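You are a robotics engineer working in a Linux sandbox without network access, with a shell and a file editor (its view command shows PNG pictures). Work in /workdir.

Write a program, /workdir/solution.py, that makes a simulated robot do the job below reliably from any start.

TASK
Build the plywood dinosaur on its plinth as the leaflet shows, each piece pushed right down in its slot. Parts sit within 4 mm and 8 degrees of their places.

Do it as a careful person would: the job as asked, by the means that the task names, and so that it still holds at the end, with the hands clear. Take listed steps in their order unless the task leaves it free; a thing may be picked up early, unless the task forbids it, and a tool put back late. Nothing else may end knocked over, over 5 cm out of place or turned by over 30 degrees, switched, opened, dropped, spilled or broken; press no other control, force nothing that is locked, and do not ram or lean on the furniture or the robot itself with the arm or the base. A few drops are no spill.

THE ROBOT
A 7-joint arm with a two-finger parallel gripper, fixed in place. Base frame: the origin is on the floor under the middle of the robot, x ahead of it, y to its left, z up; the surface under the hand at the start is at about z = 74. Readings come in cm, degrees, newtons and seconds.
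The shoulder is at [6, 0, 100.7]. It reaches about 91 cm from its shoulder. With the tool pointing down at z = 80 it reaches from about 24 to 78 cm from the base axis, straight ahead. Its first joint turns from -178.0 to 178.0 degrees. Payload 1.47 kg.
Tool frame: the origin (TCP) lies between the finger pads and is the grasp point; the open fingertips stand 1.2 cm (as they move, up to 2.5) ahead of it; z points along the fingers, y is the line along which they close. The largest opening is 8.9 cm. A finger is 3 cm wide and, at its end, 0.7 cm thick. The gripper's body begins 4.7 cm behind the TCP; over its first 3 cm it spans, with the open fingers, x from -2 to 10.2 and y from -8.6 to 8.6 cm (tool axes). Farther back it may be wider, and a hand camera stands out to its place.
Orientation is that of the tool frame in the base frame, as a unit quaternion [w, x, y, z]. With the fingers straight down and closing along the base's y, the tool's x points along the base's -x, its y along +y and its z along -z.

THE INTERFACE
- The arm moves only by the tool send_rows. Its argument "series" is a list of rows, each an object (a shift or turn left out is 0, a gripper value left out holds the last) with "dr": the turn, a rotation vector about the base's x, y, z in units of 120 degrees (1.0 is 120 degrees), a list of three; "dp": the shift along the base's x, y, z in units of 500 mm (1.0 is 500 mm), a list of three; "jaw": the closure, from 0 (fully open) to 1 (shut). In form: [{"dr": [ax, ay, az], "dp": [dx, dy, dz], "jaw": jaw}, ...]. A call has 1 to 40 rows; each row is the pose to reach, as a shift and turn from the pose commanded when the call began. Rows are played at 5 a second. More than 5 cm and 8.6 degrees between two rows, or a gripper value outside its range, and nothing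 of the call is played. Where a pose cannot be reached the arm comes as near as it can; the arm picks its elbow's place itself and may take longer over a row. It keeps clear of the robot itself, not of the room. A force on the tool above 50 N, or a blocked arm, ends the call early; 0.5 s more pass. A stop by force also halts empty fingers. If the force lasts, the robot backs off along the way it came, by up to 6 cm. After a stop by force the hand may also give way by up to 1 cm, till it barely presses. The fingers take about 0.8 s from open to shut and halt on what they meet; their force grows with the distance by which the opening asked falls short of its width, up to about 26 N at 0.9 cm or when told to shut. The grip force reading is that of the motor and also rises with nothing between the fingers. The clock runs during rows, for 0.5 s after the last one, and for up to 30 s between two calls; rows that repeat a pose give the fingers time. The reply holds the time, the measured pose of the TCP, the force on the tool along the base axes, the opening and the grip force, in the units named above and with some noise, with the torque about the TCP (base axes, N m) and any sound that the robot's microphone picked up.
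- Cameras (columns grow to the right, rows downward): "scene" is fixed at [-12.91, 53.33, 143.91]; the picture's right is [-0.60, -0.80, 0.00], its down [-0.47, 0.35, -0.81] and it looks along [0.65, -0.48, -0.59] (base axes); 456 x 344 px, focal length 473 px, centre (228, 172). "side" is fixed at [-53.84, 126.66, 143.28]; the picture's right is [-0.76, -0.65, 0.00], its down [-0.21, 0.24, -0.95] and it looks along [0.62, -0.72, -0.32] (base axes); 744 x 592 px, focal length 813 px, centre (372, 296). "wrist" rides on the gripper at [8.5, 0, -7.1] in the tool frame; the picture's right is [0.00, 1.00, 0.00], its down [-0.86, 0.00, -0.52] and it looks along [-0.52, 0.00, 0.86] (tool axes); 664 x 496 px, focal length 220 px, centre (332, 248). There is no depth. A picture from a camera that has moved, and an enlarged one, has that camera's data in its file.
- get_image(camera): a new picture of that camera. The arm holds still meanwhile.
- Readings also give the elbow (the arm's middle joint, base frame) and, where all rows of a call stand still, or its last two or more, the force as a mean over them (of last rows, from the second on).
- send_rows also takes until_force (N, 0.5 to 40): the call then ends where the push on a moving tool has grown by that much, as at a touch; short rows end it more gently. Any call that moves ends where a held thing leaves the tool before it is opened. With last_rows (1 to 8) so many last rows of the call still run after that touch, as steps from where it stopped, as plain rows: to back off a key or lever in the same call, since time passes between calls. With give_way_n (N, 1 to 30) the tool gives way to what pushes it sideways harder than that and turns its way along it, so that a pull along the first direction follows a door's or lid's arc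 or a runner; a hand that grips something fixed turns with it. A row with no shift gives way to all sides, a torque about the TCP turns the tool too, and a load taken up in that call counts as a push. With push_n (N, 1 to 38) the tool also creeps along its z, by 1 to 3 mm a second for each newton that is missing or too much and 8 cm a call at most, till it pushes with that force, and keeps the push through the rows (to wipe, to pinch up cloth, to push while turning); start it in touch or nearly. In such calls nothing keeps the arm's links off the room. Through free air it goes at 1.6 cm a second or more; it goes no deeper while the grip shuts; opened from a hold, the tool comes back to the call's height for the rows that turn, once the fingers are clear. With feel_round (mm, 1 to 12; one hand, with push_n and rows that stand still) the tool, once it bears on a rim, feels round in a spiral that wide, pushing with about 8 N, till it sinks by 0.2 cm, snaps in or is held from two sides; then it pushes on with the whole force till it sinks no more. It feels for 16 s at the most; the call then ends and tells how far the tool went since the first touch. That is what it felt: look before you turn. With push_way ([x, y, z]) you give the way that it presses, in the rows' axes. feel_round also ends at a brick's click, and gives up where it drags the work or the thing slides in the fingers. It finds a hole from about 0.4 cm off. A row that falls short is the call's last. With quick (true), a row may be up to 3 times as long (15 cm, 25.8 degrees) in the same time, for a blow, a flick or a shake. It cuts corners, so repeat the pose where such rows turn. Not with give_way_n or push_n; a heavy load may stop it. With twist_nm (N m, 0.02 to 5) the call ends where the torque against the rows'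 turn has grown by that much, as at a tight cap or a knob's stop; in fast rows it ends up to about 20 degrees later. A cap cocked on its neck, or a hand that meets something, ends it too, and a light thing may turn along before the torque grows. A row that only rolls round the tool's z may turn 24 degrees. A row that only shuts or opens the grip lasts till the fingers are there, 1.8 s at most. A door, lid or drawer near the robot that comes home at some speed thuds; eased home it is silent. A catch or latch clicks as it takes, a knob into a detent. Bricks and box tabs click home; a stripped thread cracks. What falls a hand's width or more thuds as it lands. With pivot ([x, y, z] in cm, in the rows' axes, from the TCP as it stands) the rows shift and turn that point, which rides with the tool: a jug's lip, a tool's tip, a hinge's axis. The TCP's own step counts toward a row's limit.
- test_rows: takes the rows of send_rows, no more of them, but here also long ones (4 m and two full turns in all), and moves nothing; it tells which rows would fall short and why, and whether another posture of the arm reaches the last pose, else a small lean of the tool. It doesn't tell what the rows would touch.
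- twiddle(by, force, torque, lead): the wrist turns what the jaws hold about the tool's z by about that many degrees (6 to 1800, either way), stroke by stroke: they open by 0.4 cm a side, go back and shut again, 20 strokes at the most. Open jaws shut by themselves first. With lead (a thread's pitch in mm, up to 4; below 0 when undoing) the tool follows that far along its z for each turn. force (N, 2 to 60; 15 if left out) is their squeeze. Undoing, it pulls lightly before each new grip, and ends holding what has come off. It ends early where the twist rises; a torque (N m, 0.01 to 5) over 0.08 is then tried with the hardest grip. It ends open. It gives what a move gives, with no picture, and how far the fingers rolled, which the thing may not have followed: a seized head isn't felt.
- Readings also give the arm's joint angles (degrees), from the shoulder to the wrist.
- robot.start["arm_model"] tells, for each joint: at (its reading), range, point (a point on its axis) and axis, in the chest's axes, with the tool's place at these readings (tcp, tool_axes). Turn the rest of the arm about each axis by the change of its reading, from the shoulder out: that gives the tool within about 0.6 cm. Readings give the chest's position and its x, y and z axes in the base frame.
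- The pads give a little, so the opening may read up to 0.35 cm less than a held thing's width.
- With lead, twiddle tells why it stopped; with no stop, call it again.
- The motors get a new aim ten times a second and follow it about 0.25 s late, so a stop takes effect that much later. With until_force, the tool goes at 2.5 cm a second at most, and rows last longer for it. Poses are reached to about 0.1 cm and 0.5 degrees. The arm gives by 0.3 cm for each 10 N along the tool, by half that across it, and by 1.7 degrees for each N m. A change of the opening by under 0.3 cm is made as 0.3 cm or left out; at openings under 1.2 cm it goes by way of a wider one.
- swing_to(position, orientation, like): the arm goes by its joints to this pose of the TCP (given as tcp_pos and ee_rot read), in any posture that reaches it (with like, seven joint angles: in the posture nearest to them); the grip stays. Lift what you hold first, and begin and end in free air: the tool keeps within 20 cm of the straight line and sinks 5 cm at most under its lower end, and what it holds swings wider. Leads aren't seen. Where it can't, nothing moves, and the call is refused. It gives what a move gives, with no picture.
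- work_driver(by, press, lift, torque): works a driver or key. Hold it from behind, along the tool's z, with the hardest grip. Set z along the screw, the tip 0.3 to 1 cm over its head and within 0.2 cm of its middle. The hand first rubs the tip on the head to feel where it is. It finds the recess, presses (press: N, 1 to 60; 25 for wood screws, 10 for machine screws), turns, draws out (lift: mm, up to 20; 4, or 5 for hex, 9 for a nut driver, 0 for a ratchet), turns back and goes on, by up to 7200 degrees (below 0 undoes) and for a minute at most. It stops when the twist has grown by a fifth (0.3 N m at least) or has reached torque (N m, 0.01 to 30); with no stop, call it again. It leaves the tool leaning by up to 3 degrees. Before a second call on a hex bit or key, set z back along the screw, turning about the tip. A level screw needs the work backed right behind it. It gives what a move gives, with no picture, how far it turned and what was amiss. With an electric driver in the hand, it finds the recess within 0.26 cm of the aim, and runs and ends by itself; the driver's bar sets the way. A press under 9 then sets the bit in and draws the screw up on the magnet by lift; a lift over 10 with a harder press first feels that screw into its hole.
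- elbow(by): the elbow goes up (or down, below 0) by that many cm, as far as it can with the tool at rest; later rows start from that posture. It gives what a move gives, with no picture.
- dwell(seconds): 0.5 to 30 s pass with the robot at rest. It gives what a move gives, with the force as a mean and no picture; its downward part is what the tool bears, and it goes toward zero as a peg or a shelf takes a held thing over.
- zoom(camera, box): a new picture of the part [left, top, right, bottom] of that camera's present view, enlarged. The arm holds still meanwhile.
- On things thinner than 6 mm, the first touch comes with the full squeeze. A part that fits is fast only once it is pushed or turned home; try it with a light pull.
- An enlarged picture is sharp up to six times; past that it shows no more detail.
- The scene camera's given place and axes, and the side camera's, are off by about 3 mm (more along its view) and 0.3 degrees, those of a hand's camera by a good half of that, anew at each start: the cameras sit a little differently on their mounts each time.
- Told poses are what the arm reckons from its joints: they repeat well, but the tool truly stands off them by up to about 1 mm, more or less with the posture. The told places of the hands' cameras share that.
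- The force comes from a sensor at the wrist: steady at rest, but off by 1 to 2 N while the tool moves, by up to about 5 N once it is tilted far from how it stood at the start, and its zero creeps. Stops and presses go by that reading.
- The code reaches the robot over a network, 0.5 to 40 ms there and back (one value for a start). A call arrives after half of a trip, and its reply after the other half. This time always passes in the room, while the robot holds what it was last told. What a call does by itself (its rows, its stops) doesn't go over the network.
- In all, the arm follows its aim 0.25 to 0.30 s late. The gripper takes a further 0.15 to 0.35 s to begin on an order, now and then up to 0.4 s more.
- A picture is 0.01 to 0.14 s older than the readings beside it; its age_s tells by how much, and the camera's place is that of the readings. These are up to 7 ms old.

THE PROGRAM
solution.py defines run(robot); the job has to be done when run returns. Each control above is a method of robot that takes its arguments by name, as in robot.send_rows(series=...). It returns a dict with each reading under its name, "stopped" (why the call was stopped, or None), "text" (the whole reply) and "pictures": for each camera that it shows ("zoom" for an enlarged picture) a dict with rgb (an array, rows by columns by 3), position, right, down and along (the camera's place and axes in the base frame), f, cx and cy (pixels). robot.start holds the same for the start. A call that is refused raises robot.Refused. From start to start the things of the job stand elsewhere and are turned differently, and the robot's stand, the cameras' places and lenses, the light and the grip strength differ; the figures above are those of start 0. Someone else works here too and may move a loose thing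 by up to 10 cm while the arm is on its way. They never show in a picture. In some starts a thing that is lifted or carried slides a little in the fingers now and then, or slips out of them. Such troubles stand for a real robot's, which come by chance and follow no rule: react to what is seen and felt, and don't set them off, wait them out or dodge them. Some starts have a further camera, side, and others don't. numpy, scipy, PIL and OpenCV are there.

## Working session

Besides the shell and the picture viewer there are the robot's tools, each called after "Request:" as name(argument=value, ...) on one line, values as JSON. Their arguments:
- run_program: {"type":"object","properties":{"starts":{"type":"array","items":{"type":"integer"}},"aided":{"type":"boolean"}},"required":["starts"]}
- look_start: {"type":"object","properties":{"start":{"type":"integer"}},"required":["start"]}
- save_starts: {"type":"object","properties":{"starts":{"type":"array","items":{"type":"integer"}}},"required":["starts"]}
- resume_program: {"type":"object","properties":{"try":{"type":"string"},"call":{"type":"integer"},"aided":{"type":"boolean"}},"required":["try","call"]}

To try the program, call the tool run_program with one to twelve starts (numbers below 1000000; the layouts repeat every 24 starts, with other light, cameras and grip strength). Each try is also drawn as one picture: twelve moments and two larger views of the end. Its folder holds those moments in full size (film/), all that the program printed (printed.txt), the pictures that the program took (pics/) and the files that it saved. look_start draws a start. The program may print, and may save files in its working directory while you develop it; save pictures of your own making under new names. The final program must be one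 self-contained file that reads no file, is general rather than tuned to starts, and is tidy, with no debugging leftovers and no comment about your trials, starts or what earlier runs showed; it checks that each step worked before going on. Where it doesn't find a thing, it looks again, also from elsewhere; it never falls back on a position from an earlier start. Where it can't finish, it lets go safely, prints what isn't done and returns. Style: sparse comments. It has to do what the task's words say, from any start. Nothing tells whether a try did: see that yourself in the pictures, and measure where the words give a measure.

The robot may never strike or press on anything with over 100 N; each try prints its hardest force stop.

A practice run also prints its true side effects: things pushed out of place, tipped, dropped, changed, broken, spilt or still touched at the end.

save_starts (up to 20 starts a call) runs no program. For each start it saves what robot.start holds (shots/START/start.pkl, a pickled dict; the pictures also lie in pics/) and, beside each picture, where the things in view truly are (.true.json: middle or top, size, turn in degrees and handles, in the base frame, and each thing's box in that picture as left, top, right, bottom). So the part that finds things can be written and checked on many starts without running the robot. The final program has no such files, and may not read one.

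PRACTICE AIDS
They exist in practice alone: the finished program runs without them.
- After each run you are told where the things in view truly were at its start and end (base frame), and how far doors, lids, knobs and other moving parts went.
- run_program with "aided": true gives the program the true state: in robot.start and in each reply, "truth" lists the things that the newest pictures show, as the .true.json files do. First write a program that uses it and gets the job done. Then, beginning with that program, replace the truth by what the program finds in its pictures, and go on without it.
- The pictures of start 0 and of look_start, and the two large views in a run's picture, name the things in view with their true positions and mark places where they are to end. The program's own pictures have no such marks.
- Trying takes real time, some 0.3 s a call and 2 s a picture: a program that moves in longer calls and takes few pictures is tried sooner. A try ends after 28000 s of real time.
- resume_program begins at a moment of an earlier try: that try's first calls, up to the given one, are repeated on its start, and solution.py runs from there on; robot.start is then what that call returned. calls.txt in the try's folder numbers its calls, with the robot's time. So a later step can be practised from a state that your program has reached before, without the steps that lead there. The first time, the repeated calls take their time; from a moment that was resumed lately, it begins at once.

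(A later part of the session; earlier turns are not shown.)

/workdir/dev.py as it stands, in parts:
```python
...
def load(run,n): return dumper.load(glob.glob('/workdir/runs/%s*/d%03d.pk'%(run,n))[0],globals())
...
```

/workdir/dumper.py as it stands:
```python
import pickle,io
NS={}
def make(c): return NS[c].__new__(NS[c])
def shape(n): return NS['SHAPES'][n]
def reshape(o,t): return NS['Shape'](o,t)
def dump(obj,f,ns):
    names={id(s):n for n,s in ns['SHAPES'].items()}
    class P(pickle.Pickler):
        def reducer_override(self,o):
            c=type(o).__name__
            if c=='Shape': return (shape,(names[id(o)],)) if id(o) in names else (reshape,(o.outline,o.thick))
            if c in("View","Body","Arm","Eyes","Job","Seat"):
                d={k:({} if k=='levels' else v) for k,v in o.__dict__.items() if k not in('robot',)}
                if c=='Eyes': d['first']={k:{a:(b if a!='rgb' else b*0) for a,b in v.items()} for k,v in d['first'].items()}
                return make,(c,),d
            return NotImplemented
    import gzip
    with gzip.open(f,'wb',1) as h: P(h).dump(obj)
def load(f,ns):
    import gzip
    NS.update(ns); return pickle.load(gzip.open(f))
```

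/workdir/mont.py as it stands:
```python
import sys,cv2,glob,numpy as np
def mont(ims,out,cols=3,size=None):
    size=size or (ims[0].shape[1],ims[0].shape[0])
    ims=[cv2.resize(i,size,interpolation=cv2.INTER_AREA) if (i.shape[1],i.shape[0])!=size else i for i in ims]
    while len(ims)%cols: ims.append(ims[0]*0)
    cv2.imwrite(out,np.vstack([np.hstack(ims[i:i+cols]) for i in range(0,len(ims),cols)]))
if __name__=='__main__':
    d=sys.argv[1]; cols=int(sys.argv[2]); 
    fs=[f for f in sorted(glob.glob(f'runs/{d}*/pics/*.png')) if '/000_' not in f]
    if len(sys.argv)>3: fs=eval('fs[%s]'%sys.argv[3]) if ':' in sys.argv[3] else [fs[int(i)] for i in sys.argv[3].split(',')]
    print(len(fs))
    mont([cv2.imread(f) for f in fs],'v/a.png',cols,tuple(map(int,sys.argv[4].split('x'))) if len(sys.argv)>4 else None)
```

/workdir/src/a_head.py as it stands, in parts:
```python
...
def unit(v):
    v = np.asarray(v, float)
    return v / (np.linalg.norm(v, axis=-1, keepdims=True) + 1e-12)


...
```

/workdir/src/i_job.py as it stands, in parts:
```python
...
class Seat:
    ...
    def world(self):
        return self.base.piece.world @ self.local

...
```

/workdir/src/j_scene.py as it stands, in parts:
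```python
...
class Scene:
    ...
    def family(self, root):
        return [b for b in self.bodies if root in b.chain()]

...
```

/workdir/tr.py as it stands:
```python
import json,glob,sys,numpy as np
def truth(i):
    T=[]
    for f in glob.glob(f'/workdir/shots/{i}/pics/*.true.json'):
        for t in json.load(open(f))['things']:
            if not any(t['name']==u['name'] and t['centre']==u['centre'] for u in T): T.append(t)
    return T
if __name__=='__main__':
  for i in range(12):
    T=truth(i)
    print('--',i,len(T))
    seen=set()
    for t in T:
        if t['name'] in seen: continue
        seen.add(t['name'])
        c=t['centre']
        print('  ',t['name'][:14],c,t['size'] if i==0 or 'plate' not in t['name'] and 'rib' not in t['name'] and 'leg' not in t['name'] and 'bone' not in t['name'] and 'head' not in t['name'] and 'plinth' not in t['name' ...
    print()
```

```bash
cd /workdir && for s in 150 149; do grep -E "either|fit hold" runs/033_start$s/log.txt | tail -12 | head -6 | sed 's/root.*piece//' | cut -c1-170; done; cat > t20.py <<'E'
from dev import *
import re
rows=[]
for d in sorted(glob.glob('runs/031_*')):
    for f in sorted(glob.glob(d+'/d*.pk')):
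        t=dumper.load(f,globals())
        if len(t)!=3 or not isinstance(t[1],list): continue
        job,views,root=t; held=job.family(job.hold)
        if not held or len(views)<2: continue
        p=held[0]; ang=np.degrees(np.arcsin(abs(unit(views[1].world[:3,3]-p.middle)@p.world[:3,1])))
        n=int(f[-6:-3]); l=[x for x in open(d+'/log.txt') if x.rstrip().endswith('[%03d]'%n) and 'fit hold' in x]
        if not l: continue
        v=[np.array([float(y) for y in x.split()]) for x in re.findall(r'\[([^\]]*)\]',l[0])]
        rows.append((f,p.name,ang,v[0][4],v[0][0],v[0][2],*v[3][:4]))
pickle.dump(rows,open('v/held.pk','wb'))
A=np.array([r[2:] for r in rows])
for lo,hi in ((0,6),(6,12),(12,20),(20,35),(35,90)):
    k=(A[:,0]>=lo)&(A[:,0]<hi); print(lo,hi,k.sum(),'rot q50/90/99',np.quantile(abs(A[k,1]),[.5,.9,.99]),'wrist',np.quantile(A[k,4],[0,.05,.5]),'fixed',np.quantile(A[k,5],[0,.05,.5]),'col',np.quantile(A[k,7],[0,.05,.5]))
E
python3 t20.py
```

```text
  149   either [0.88] 
  152   either [0.75, 0.65] 
  162   either [0.33, 0.22, 0.1, 0.13] 
  162   fit hold [ 0.11 -0.01 -0.14  0.4   2.   -0.95]  [0. 0. 0. 0. 0. 0.] [0.32 0.37 0.82 0.91 0.8  0.88 0.69 0.84] [028]
  165   either [0.34, 0.25, 0.11, 0.07] 
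  165   fit hold [-0.01 -0.08 -0.01  0.44 -0.68 -0.98]  [0. 0. 0. 0. 0. 0.] [0.45 0.4  0.8  0.9  0.72 0.89 0.63 0.83] [029]
  351   either [0.24, 0.14, 0.14, 0.12] 
  351   fit hold [ 0.54  0.03 -0.55  0.15 -1.53 -0.44]  [0. 0. 0. 0. 0. 0.] [0.32 0.17 0.75 0.74 0.83 0.88 0.48 0.88] [048]
  354   either [0.23, 0.16, 0.24, 0.08] 
  354   fit hold [-0.23  0.03  0.35  0.31 17.67 -0.51]  [0. 0. 0. 0. 0. 0.] [0.47 0.2  0.83 0.86 0.76 0.89 0.55 0.88] [049]
  357   either [0.4, 0.3, 0.13, 0.15] 
  357   fit hold [-0.45  0.02  0.04  0.06 -0.41 -0.1 ]  [0. 0. 0. 0. 0. 0.] [0.45 0.35 0.84 0.88 0.72 0.91 0.62 0.83] [050]
0 6 4 rot q50/90/99 [0.43 1.73 2.23] wrist [0.81 0.81 0.82] fixed [0.68 0.69 0.78] col [0.7  0.7  0.74]
6 12 33 rot q50/90/99 [0.35 3.2  3.43] wrist [0.39 0.52 0.79] fixed [0.68 0.72 0.82] col [0.64 0.66 0.82]
12 20 19 rot q50/90/99 [0.17 1.26 5.11] wrist [0.38 0.52 0.65] fixed [0.27 0.66 0.85] col [0.77 0.8  0.86]
20 35 55 rot q50/90/99 [0.22 0.71 3.43] wrist [0.25 0.41 0.77] fixed [0.64 0.76 0.85] col [0.64 0.67 0.86]
35 90 138 rot q50/90/99 [0.19 0.51 3.56] wrist [0.47 0.6  0.79] fixed [0.67 0.73 0.86] col [0.62 0.75 0.89]
```

```bash
cd /workdir; ls; wc -l src/*; cat build.sh; cat src/a_head.py src/b_shape.py
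```

```text
__pycache__
build.sh
debugger.py
dev.py
devlib.py
devmain.py
dropper.py
dumper.py
e1.py
e2.py
ed.py
fall.py
fallback_030.py
fitshape.py
lg.sh
main.py
main_data.py
main_drop.py
mont.py
om.py
ov.py
ovs.py
pics
rect.py
rect2.py
runs
sd.py
shapes0.py
shots
sm.py
solution.py
src
src_old_011
src_old_022
src_old_027
src_old_031
start0
t1.py
t10.py
t11.py
t12.py
t13.py
t14.py
t15.py
t16.py
t17.py
t18.py
t19.py
t2.py
t20.py
t3.py
t4.py
t5.py
t6.py
t7.py
t8.py
t9.py
tr.py
v
x.py
    77 src/a_head.py
   125 src/b_shape.py
   111 src/c_kit.py
   183 src/d_vision.py
    98 src/e_find.py
   114 src/ea_hunt.py
   184 src/f_arm.py
    47 src/g_eyes.py
   162 src/h_grasp.py
    62 src/i_job.py
   249 src/j_scene.py
   109 src/k_plan.py
   113 src/ka_rescue.py
   401 src/l_job.py
  2035 total
#!/bin/sh
# ./build.sh dev|final
cd /workdir
if [ "$1" = final ]; then cat src/*.py | grep -v '^ *debug(' > solution.py; else cat src/*.py debugger.py $2 > solution.py; fi
python3 -m py_compile solution.py
"""Builds the plywood dinosaur. Lengths are in cm, angles in degrees, forces in N."""
import contextlib
import functools
import itertools

import cv2
import numpy as np
from scipy import ndimage
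from scipy.spatial import ConvexHull
from scipy.spatial.transform import Rotation

UP = np.array([0.0, 0.0, 1.0])


# ---------------------------------------------------------------- geometry

def unit(v):
    v = np.asarray(v, float)
    return v / (np.linalg.norm(v, axis=-1, keepdims=True) + 1e-12)


def pose(shift=(0, 0, 0), turn=(0, 0, 0)):
    T = np.eye(4)
    T[:3, :3] = Rotation.from_rotvec(np.array(turn, float), degrees=True).as_matrix()
    T[:3, 3] = shift
    return T


def at(x=0.0, y=0.0, z=0.0, yaw=0.0):
    return pose((x, y, z), (0, 0, yaw))


def inv(T):
    U = np.eye(4)
    U[:3, :3] = T[:3, :3].T
    U[:3, 3] = -T[:3, :3].T @ T[:3, 3]
    return U


def apply(T, points):
    return np.asarray(points, float) @ T[:3, :3].T + T[:3, 3]


def turn_of(T):
    return Rotation.from_matrix(T[:3, :3]).as_rotvec(degrees=True)


def offset(A, B):
    """Shift and turn that take A to B, in A's axes."""
    D = inv(A) @ B
    return np.r_[D[:3, 3], turn_of(D)]


def heading(v):
    return float(np.degrees(np.arctan2(v[1], v[0])))


def wrap(angle):
    return (angle + 180.0) % 360.0 - 180.0


def moved(T, shift):
    U = T.copy()
    U[..., :3, 3] += shift
    return U


def cheapest(costs, test):
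    """The index of the lowest cost that passes the test, which takes many indices at once, or None."""
    order = np.argsort(costs, axis=None)[:np.isfinite(costs).sum()]
    for part in np.split(order, [40, 200, *range(600, len(order), 600)]):
        index = np.unravel_index(part, costs.shape)
        passed = test(*index)
        if passed.any():
            return tuple(i[passed][0] for i in index)


class Shape:
    """An outline in the x-z plane, extruded along y, with the mouths of slots on its top."""

    def __init__(self, outline, thick, colour=None, mouths=()):
        o = np.array(outline, float)
        if np.sum(o[:, 0] * np.roll(o[:, 1], -1) - o[:, 1] * np.roll(o[:, 0], -1)) < 0:
            o = o[::-1]
        self.outline, self.thick, self.colour = o, thick, colour
        self.low = np.array([o[:, 0].min(), -thick / 2, o[:, 1].min()])
        self.high = np.array([o[:, 0].max(), thick / 2, o[:, 1].max()])
        self.middle = (self.low + self.high) / 2
        self.corners = np.array(list(itertools.product(*zip(self.low, self.high))))
        self.symmetric = bool(abs(self.middle[0]) < 0.01)
        v = np.c_[o[:, 0], np.zeros(len(o)), o[:, 1]]
        w = np.roll(v, -1, 0)
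        rim = unit(np.cross(w - v, [0, -1, 0]))
        side = np.tile([0.0, 1.0, 0.0], (len(o), 1))
        half = side * thick / 2
        sharp = np.sum(rim * np.roll(rim, 1, 0), 1) < 0.9
        edges = [np.c_[v + half, w + half, rim, side, np.ones(len(o))],
                 np.c_[v - half, w - half, rim, -side, np.ones(len(o))],
                 np.c_[v - half, v + half, rim, np.roll(rim, 1, 0), sharp]]
        for (x, y, dx, dy), (extra, deep) in itertools.product(mouths, ((0.32, 0), (0.04, 0.14))):
            c = np.array([[x + i * (dx + extra) / 2, y + j * (dy + extra) / 2, self.high[2] - deep]
                          for i, j in ((-1, -1), (1, -1), (1, 1), (-1, 1))])
            edges.append(np.c_[c, np.roll(c, -1, 0), np.tile(3 * UP, (4, 2)), np.ones(4)])
        self.edges = np.vstack(edges)
        self.rim = rim
        self.cache = {}

    def edge_points(self, step):
        """Points along all edges: place, tangent, the two faces' normals, sharpness."""
        step = 2 ** (round(2 * np.log2(max(step, 0.06))) / 2)
        if step not in self.cache:
            a, b = self.edges[:, :3], self.edges[:, 3:6]
            count = np.round(np.linalg.norm(b - a, axis=1) / step).astype(int)
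            e = np.repeat(np.arange(len(a)), count)
            s = np.concatenate([(np.arange(n) + 0.5) / n for n in count if n])[:, None]
            self.cache[step] = np.c_[a[e] + s * (b - a)[e], unit(b - a)[e], self.edges[e, 6:]]
        return self.cache[step]

    def face_points(self, step=None):
        """Points spread over all faces, with their normals."""
        size = self.high - self.low
        step = step or np.sqrt((size[0] * size[2] + size[0] * size[1]) / 160)
        if ('faces', step) not in self.cache:
            x, z = np.meshgrid(*[np.arange(self.low[i] + step / 2, self.high[i], step) for i in (0, 2)])
            flat = np.c_[x.ravel(), z.ravel()]
            flat = flat[self.contains(flat)]
            rows = [np.c_[flat[:, 0], np.full(len(flat), s * self.thick / 2), flat[:, 1],
                          np.tile([0, s, 0], (len(flat), 1))] for s in (-1, 1)]
            across = max(1, round(self.thick / step))
            for a, b, n in zip(self.outline, np.roll(self.outline, -1, 0), self.rim):
                along = round(np.linalg.norm(b - a) / step)
                for i, j in itertools.product(range(along), range(across)):
                    p = a + (b - a) * (i + 0.5) / along
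                    rows.append([[p[0], ((j + 0.5) / across - 0.5) * self.thick, p[1], *n]])
            self.cache['faces', step] = np.vstack(rows)
        return self.cache['faces', step]

    def contains(self, flat):
        a, b = self.outline, np.roll(self.outline, -1, 0)
        x, z = flat[:, :1], flat[:, 1:]
        spans = (a[:, 1] > z) != (b[:, 1] > z)
        cut = a[:, 0] + (z - a[:, 1]) * (b - a)[:, 0] / ((b - a)[:, 1] + 1e-12)
        return np.sum(spans & (x < cut), 1) % 2 == 1

    def blocks(self, points, eye):
        """Which lines from points to the eye (own axes) pass through the shape."""
        ray = eye - points + 1e-9
        s0, s1 = (self.low - points) / ray, (self.high - points) / ray
        enter = np.maximum(np.minimum(s0, s1).max(1), 0)
        leave = np.minimum(np.maximum(s0, s1).min(1), 1)
        hit = enter < leave
        if len(self.outline) > 4 and hit.any():
            p = (points + enter[:, None] * ray)[hit][:, ::2]
            d = ((leave - enter)[:, None] * ray)[hit][:, None, ::2]
            a = self.outline[None] - p[:, None]
            e = (np.roll(self.outline, -1, 0) - self.outline)[None]
            det = d[..., 0] * e[..., 1] - d[..., 1] * e[..., 0] + 1e-15
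            s = (a[..., 0] * e[..., 1] - a[..., 1] * e[..., 0]) / det
            t = (a[..., 0] * d[..., 1] - a[..., 1] * d[..., 0]) / det
            hit[hit] = np.any((s > 0) & (s < 1) & (t > 0) & (t < 1), 1) | self.contains(p + d[:, 0] / 2)
        return hit


def mirrored(half):
    return half + [(-x, z) for x, z in half[::-1] if x]


def block(length, width, height, colour=None, mouths=()):
    """A box on the table; its lowest edges are lost in shadow and left out."""
    shape = Shape([(-length / 2, 0), (length / 2, 0), (length / 2, height), (-length / 2, height)],
                  width, colour, mouths)
    shape.edges = shape.edges[np.maximum(shape.edges[:, 2], shape.edges[:, 5]) > 0]
    return shape


class Body:
    """A thing, or a bare frame, whose pose is kept relative to a parent."""

    def __init__(self, name, shape=None, parent=None, local=None):
        self.name, self.shape, self.parent = name, shape, parent
        self.local = self.rest = np.eye(4) if local is None else local

    @property
    def world(self):
        return self.local if self.parent is None else self.parent.world @ self.local

    @property
    def middle(self):
        return apply(self.world, self.shape.middle)

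    @property
    def loose(self):
        return self.parent.name == 'loose'

    def put(self, parent, world):
        self.parent = parent
        self.local = self.rest = inv(parent.world) @ world

    def chain(self):
        return [self] + (self.parent.chain() if self.parent else [])
```

```bash
cd /workdir; cat src/c_kit.py src/d_vision.py
```

```text
# ---------------------------------------------------------------- the kit

PLY = 0.6


def notch(depth, z=0.0):
    return [(0, z + depth), (0.32, z + depth), (0.32, z + 0.14), (0.46, z)]


def leg(inner, outer, arch, shoulder):
    return Shape(mirrored([
        (0, 4.7), (arch, 4.5), (inner - 0.1, 3.4), (inner, 0.1), (inner + 0.1, 0), (outer - 0.1, 0),
        (outer, 0.1), (outer, 1.8), (outer + 0.4, 4.2), (outer + 0.4, 5), (outer - 0.1, 6.8), (shoulder, 8),
        (1.2, 8.1), (0.47, 7.97), (0.32, 7.8), (0.32, 6.4), (0, 6.4)]), PLY, 'leg')


def rib_top(z):
    return [(2.5, z - 0.4), (2.26, z - 0.32), (2.12, z - 0.44), (2.12, z - 1.3), (1.48, z - 1.3),
            (1.48, z - 0.23), (1.3, z), (0, z)]


def easel(width, length, lean, depth):
    """A board that leans back, and the space of its prop; only the board's edges show."""
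    top = (length * np.sin(np.radians(lean)), length * np.cos(np.radians(lean)) + 0.6)
    shape = Shape([(0, 0.6), (depth, 0.6), top], width, 'print')
    shape.edges = shape.edges[np.maximum(shape.edges[:, 0], shape.edges[:, 3]) < depth]
    return shape


SHAPES = {
    'narrow leg': leg(1.9, 3.3, 1.1, 2.2),
    'wide leg': leg(2.5, 4.3, 1.7, 3.0),
    'fern': Shape(mirrored([
        (0, 0), (0.8, 0), (0.9, 0.1), (0.9, 1.6), (2.2, 2.6), (2.8, 3.8), (2.8, 4.1), (2, 3.9), (1.9, 5.7),
        (0.8, 4.4), (0.6, 5.7), (0, 6.6)]), PLY, 'teal'),
    'backbone': Shape([
        (-15.9, 4.5), (-15.8, 4.6), (-14.2, 4.6), (-14.1, 4.5), (-14.1, 3.1), (-12, 3.1), (-10, 4.1),
        (-7.5, 5.6), (-5.46, 6.64), (-5.32, 6.57), (-5.32, 5.3), (-4.68, 5.3), (-4.68, 6.9), (-4.54, 7.1),
        (-2.5, 8), (-0.46, 8.48), (-0.32, 8.4), (-0.32, 7), (0.32, 7), (0.32, 8.56), (0.46, 8.7), (2.5, 9),
        (4.54, 9), (4.68, 8.86), (4.68, 7.4), (5.32, 7.4), (5.32, 8.82), (5.46, 8.95), (7.5, 8.7),
        (9.54, 8.12), (9.68, 7.96), (9.68, 6.4), (10.32, 6.4), (10.32, 7.75), (10.46, 7.85), (13.5, 6.8),
        (16.54, 6.12), (16.68, 5.94), (16.68, 5), (17.32, 5), (17.32, 5.78), (17.46, 5.9), (20.74, 5.82),
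        (20.88, 5.67), (20.88, 4.8), (21.52, 4.8), (21.52, 5.64), (21.66, 5.78), (24.7, 5.5), (24.7, 5),
        (21.7, 3.6), (18, 3.1), (14.5, 2.4), (11.7, 1.2), (9.7, 0), (7.96, 0), (7.82, 0.14), (7.82, 1.4),
        (7.18, 1.4), (7.18, 0.14), (7.04, 0), (-7.04, 0), (-7.18, 0.14), (-7.18, 1.4), (-7.82, 1.4),
        (-7.82, 0.14), (-7.96, 0), (-8.7, 0), (-11, 0.6), (-14.7, 1), (-15.9, 1.8)], PLY, 'birch'),
    'head': Shape([
        (-4.8, 0.7), (-4.5, 0.2), (-3.8, 0), (1.5, 0), (1.9, 0.7), (1.9, 2.1), (1.3, 3), (0.2, 3.4),
        (-1.2, 3.2), (-2.76, 2.32), (-4.4, 1.9), (-4.8, 1.3)], 1.84, 'green'),
    'small rib': Shape(mirrored(notch(1.4, 2.4) + [
        (1.5, 2.4), (2.2, 1.6), (2.5, 0), (3.4, 0), (4, 2.2), (4, 3), (3.2, 5.2)] + rib_top(7)), PLY, 'birch'),
    'large rib': Shape(mirrored(notch(1.4, 3.8) + [
        (1.5, 3.8), (3.1, 3), (3.4, 0), (4.3, 0), (4.9, 3.6), (4.9, 4.4), (4.1, 6.6)] + rib_top(8.4)),
        PLY, 'green'),
    'yellow plate': Shape(mirrored(notch(1) + [
        (1.2, 0), (1.7, 2.2), (1.7, 2.5), (1.25, 3.25), (0.4, 4.3), (0, 4.5)]), PLY, 'yellow'),
    'orange plate': Shape(mirrored(notch(1) + [
        (1.2, 0), (2.1, 2.2), (2.1, 2.5), (1.6, 3.95), (0.4, 5.4), (0, 5.6)]), PLY, 'orange'),
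    'tail spikes': Shape(mirrored(notch(1) + [
        (1.2, 0), (2.7, 6.05), (2.7, 6.4), (2.4, 6.3), (0.8, 3.7), (0, 3.5)]), PLY, 'red'),
    'plinth': block(29, 13, 2, 'blue', [
        (-10, 2.6, PLY, 1.4), (-10, -2.6, PLY, 1.4), (5, 3.4, PLY, 1.8), (5, -3.4, PLY, 1.8),
        (11.8, -4.2, 1.8, PLY)]),
    'rib rack': block(23.5, 17, 2, 'rack'),
    'plate rack': block(20.5, 20, 1.8, 'rack'),
    'backbone rack': block(28, 6, 1.8, 'rack'),
    'leaflet': easel(42, 29.7, 30.5, 17),
}

# What each rack holds: kind, x, y and the height of its foot.
STOCK = {
    'rib rack': [('narrow leg', -6, 6.5, 0.8), ('wide leg', 5.5, 6.5, 0.8),
                 ('large rib', -5.8, 0, 0.8), ('large rib', 5.8, 0, 0.8),
                 ('small rib', -5.5, -6.5, 0.8), ('small rib', 5.5, -6.5, 0.8)],
    'plate rack': [('yellow plate', -7.5, -8.25, 0.9), ('orange plate', 0, -8.25, 0.9),
                   ('yellow plate', 7.5, -8.25, 0.9), ('orange plate', -7.5, -2.75, 0.9),
                   ('yellow plate', 0, -2.75, 0.9), ('orange plate', 7.5, -2.75, 0.9),
                   ('yellow plate', -7.5, 2.75, 0.9), ('orange plate', 0, 2.75, 0.9),
                   ('tail spikes', 7.5, 2.75, 0.9), ('fern', -3.75, 8.25, 0.9), ('tail spikes', 3.75, 8.25, 0.9)],
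    'backbone rack': [('backbone', 1.2, 0, 0.9)],
}

# Mean and spread of ln(R/G), ln(B/G) and ln(G), less those of the table top.
COLOURS = {
    'table': ((0.0, 0.0, -0.15), (0.04, 0.05, 0.45)),
    'blue': ((-0.09, 0.12, -0.15), (0.03, 0.035, 0.4)),
    'green': ((-0.31, -0.46, -0.7), (0.09, 0.13, 0.5)),
    'rack': ((0.26, -0.25, -0.8), (0.05, 0.07, 0.4)),
    'birch': ((0.15, -0.24, -0.45), (0.04, 0.055, 0.35)),
    'leg': ((0.35, -0.42, -0.95), (0.055, 0.09, 0.45)),
    'yellow': ((0.22, -0.87, -0.65), (0.06, 0.25, 0.5)),
    'orange': ((0.6, -0.62, -1.05), (0.1, 0.18, 0.5)),
    'red': ((0.72, -0.09, -1.45), (0.2, 0.09, 0.55)),
    'teal': ((-0.56, -0.02, -1.0), (0.18, 0.07, 0.55)),
}


def finger_tip(width):
    return np.sqrt(5.5 ** 2 - (width / 2 - 0.9) ** 2) - 3.0


def hand_screens(T, width):
    """Fingers and palm, a little oversize, as shapes that hide things from a camera."""
    w, tip = width / 2 + 0.02, finger_tip(width)
    pad = Shape([(w, tip + 0.1), (w + 0.8, tip + 0.1), (w + 0.8, tip - 3.9), (w, tip - 3.9)], 3.4)
    link = Shape([(w + 0.5, tip - 0.6), (w + 1.5, tip - 0.6), (w + 1.5, tip - 3), (w + 2.4, tip - 3.5),
                  (w + 5.6, -5), (w + 5.6, -9), (w, -9), (w, tip - 3.5)], 2.6)
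    palm = Shape([(-2.2, -4.6), (2.2, -4.6), (3.6, -10), (4, -22), (-6, -22), (-6, -8), (-2.8, -8)], 11)
    return [(palm, T)] + [(s, T @ at(yaw=a)) for s in (pad, link) for a in (90, -90)]


# ---------------------------------------------------------------- fitting models to pictures

class View:
    """A picture. mount and slack are the errors of the camera's told pose, lasting and for this picture."""

    def __init__(self, picture, mount, screens=()):
        self.rgb, self.mount, self.screens = picture['rgb'], mount, list(screens)
        self.f = float(picture['f'])
        self.centre = np.array([picture['cx'], picture['cy']]) - 0.5
        self.size = np.array(self.rgb.shape[1::-1])
        axes = np.array([picture['right'], picture['down'], picture['along']]).T
        self.told = np.eye(4)
        self.told[:3, :3] = Rotation.from_matrix(axes).as_matrix()
        self.told[:3, 3] = picture['position']
        self.slack = Body('slack')
        self.levels = {}

    @property
    def world(self):
        return self.told @ self.mount.local @ self.slack.local

    def level(self, blur):
        if blur not in self.levels:
            self.levels[blur] = cv2.GaussianBlur(np.sqrt(self.rgb.astype(np.float32) + 12), (0, 0), blur)
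        return self.levels[blur]

    def project(self, points):
        v = apply(inv(self.world), points)
        depth = np.maximum(v[..., 2:], 1e-3)
        return self.f * v[..., :2] / depth + self.centre, depth[..., 0]

    def inside(self, pixels, margin=3):
        return np.all((pixels > margin) & (pixels < self.size - 1 - margin), -1)

    def scale(self, point):
        return self.f / max(self.project(point)[1], 5.0)

    def clear(self, points, bodies):
        eye = self.world[:3, 3]
        free = np.ones(len(points), bool)
        for shape, T in self.screens + [(b.shape, b.world) for b in bodies]:
            U = inv(T)
            free &= ~shape.blocks(apply(U, points), apply(U, eye))
        return free


def read(image, pixels):
    p = pixels.reshape(len(pixels), -1, 2).astype(np.float32)
    out = cv2.remap(image, p[..., 0], p[..., 1], cv2.INTER_LINEAR, borderMode=cv2.BORDER_REPLICATE)
    return out.reshape(pixels.shape[:-1] + image.shape[2:])


class Edges:
    """The edges of some bodies that a view should show, and the picture's contrast across them."""

    def __init__(self, view, bodies, others, reach, spacing=4.0, blur=0.8):
        self.view, self.bodies = view, bodies
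        eye = view.world[:3, 3]
        rows = []
        for i, body in enumerate(bodies):
            T = body.world
            e = body.shape.edge_points(spacing / view.scale(body.middle))
            look = unit(apply(inv(T), eye) - e[:, :3])
            f1, f2 = np.sum(e[:, 6:9] * look, 1), np.sum(e[:, 9:12] * look, 1)
            contour = np.minimum(f1, f2) < 0
            keep = (np.maximum(f1, f2) > 0.02) & (contour | (e[:, 12] > 0))
            keep &= np.abs(np.sum(e[:, 3:6] * look, 1)) < 0.96
            keep &= view.inside(view.project(apply(T, e[:, :3]))[0])
            lifted = apply(T, e[:, :3] + 0.03 * (e[:, 6:9] + e[:, 9:12]))
            rows.append(np.c_[e[:, :3], apply(T, e[:, :3]), e[:, 3:6] @ T[:3, :3].T, lifted,
                              contour, np.full(len(e), i)][keep])
        rows = np.vstack(rows)
        rows = rows[view.clear(rows[:, 9:12], others)]
        self.points, self.contour, self.owner = rows[:, :3], rows[:, 12] > 0, rows[:, 13].astype(int)
        self.pixels = view.project(rows[:, 3:6])[0]
        along = unit(view.project(rows[:, 3:6] + 0.01 * rows[:, 6:9])[0] - self.pixels)
        self.normal = along[:, ::-1] * [1, -1]
        self.step = blur / 1.6
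        n = int(reach / self.step) + 2
        self.steps = np.arange(-n, n + 1) * self.step
        self.contrast = np.zeros((len(rows), len(self.steps)), np.float32)
        if len(rows):
            line = self.pixels[:, None] + self.steps[None, :, None] * self.normal[:, None]
            a, b, c = [read(view.level(blur), line + k * 1.8 * blur * along[:, None]) for k in (-1, 0, 1)]
            across = np.linalg.norm(np.gradient(a + b + c, axis=1), axis=2) * 1.6 / 3
            slope = np.linalg.norm(a - c, axis=2) / 3.6
            self.contrast = np.maximum(across - slope, 0) * view.inside(line, 1)
            self.floor = 2.5 * np.quantile(across, 0.3) + 0.01

    def linearise(self, free):
        """Where each point lies along its normal now, and how that changes with the free poses."""
        X = np.zeros_like(self.points)
        for i, body in enumerate(self.bodies):
            X[self.owner == i] = apply(body.world, self.points[self.owner == i])
        C = self.view.world
        pixels, depth = self.view.project(X)
        g = np.c_[self.normal * self.view.f, -np.sum(self.normal * (pixels - self.view.centre), 1)]
        g = (g / depth[:, None]) @ C[:3, :3].T
        J = np.zeros((len(X), 6 * len(free)))
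        for k, node in enumerate(free):
            if node in (self.view.mount, self.view.slack):
                T, sign = C, -np.ones(len(X))
            else:
                T, sign = node.world, np.array([node in b.chain() for b in self.bodies], float)[self.owner]
            if sign.any():
                J[:, 6 * k:6 * k + 6] = sign[:, None] * np.c_[
                    g @ T[:3, :3], np.radians(np.cross(X - T[:3, 3], g) @ T[:3, :3])]
        return np.sum(self.normal * (pixels - self.pixels), 1), J

    def peaks(self, count=4):
        g = self.contrast
        top = (g[:, 1:-1] > g[:, :-2]) & (g[:, 1:-1] >= g[:, 2:]) & (g[:, 1:-1] > self.floor)
        height = np.where(top, g[:, 1:-1], 0)
        j = np.argsort(-height, 1)[:, :count]
        i = np.arange(len(g))[:, None]
        a, b, c = g[i, j], g[i, j + 1], g[i, j + 2]
        place = self.steps[j + 1] + self.step * np.clip((a - c) / (2 * (a - 2 * b + c) - 1e-9), -1, 1)
        return place, height[i, j] / (height[i, j] + 2 * self.floor)


def search(views, bodies, others, node, spans, blur=1.6):
    """Moves node to where, within spans along its own axes, the edges match best."""
    spans = np.array(spans, float)
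    sets = []
    for view in views:
        e = Edges(view, bodies, others, 1, 5.0, blur)
        if len(e.points) > 5:
            J = e.linearise([node])[1]
            reach = min(float(np.max(np.abs(J) @ spans)) + 2, 150)
            sets.append((Edges(view, bodies, others, reach, 5.0, blur), J))
    if not sets:
        return
    speed = np.max([np.quantile(np.abs(J), 0.9, axis=0) for _, J in sets], 0)
    counts = np.ceil(spans * speed / (1.3 * blur))
    while np.prod(2 * counts + 1) > 30000:
        counts[np.argmax(counts)] -= 1
    grid = np.array(list(itertools.product(*[np.linspace(-s, s, int(2 * n + 1)) if n else [0.0]
                                             for s, n in zip(spans, counts)])), np.float32)
    score = np.zeros(len(grid))
    for e, J in sets:
        strength = e.contrast / (e.contrast + 3 * e.floor)
        skip = 1 + len(J) // 400
        for row, j in zip(strength[::skip], (J[::skip] / e.step).astype(np.float32)):
            score += skip * row[np.clip(np.rint(grid @ j).astype(int) + len(row) // 2, 0, len(row) - 1)]
    score *= 1 - 0.04 * np.sum((grid / (spans + 1e-9)) ** 2, 1)
    best = grid[np.argmax(score)]
    node.local = node.local @ pose(best[:3], best[3:])


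def refine(views, bodies, others, free, reaches=(4.0, 2.0), prior=None):
    """Least squares on the nearest edges. free maps bodies and mounts to their six spreads."""
    nodes = list(free)
    start = {n: (prior or {}).get(n, n.local.copy()) for n in nodes}
    spread = np.maximum(np.concatenate([free[n] for n in nodes]), 1e-5)
    for reach in reaches:
        sets = [e for e in (Edges(v, bodies, others, reach + 1) for v in views) if len(e.points)]
        found = [e.peaks() for e in sets]
        for width in np.geomspace(reach, max(reach / 3, 1.0), 5):
            H = np.diag(spread ** -2.0)
            rhs = -np.concatenate([offset(start[n], n.local) for n in nodes]) / spread ** 2
            for e, (place, strength) in zip(sets, found):
                now, J = e.linearise(nodes)
                miss = place - now[:, None]
                weight = strength / (1 + (miss / (0.6 * width)) ** 2) ** 2
                pick = np.arange(len(now)), np.argmax(weight, 1)
                H += J.T @ (J * weight[pick][:, None])
                rhs += J.T @ (weight[pick] * miss[pick])
            for n, d in zip(nodes, np.linalg.solve(H, rhs).reshape(-1, 6)):
                n.local = n.local @ pose(d[:3], d[3:])


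def match(views, bodies, others):
    """The share of the bodies' expected edge points that the pictures show."""
    found = total = 0
    for view in views:
        e = Edges(view, bodies, others, 3)
        if len(e.points):
            place, strength = e.peaks()
            found += np.any((np.abs(place) < 1.3) & (strength > 0.42), 1).sum()
            total += len(place)
    return found / (total + 3)
```

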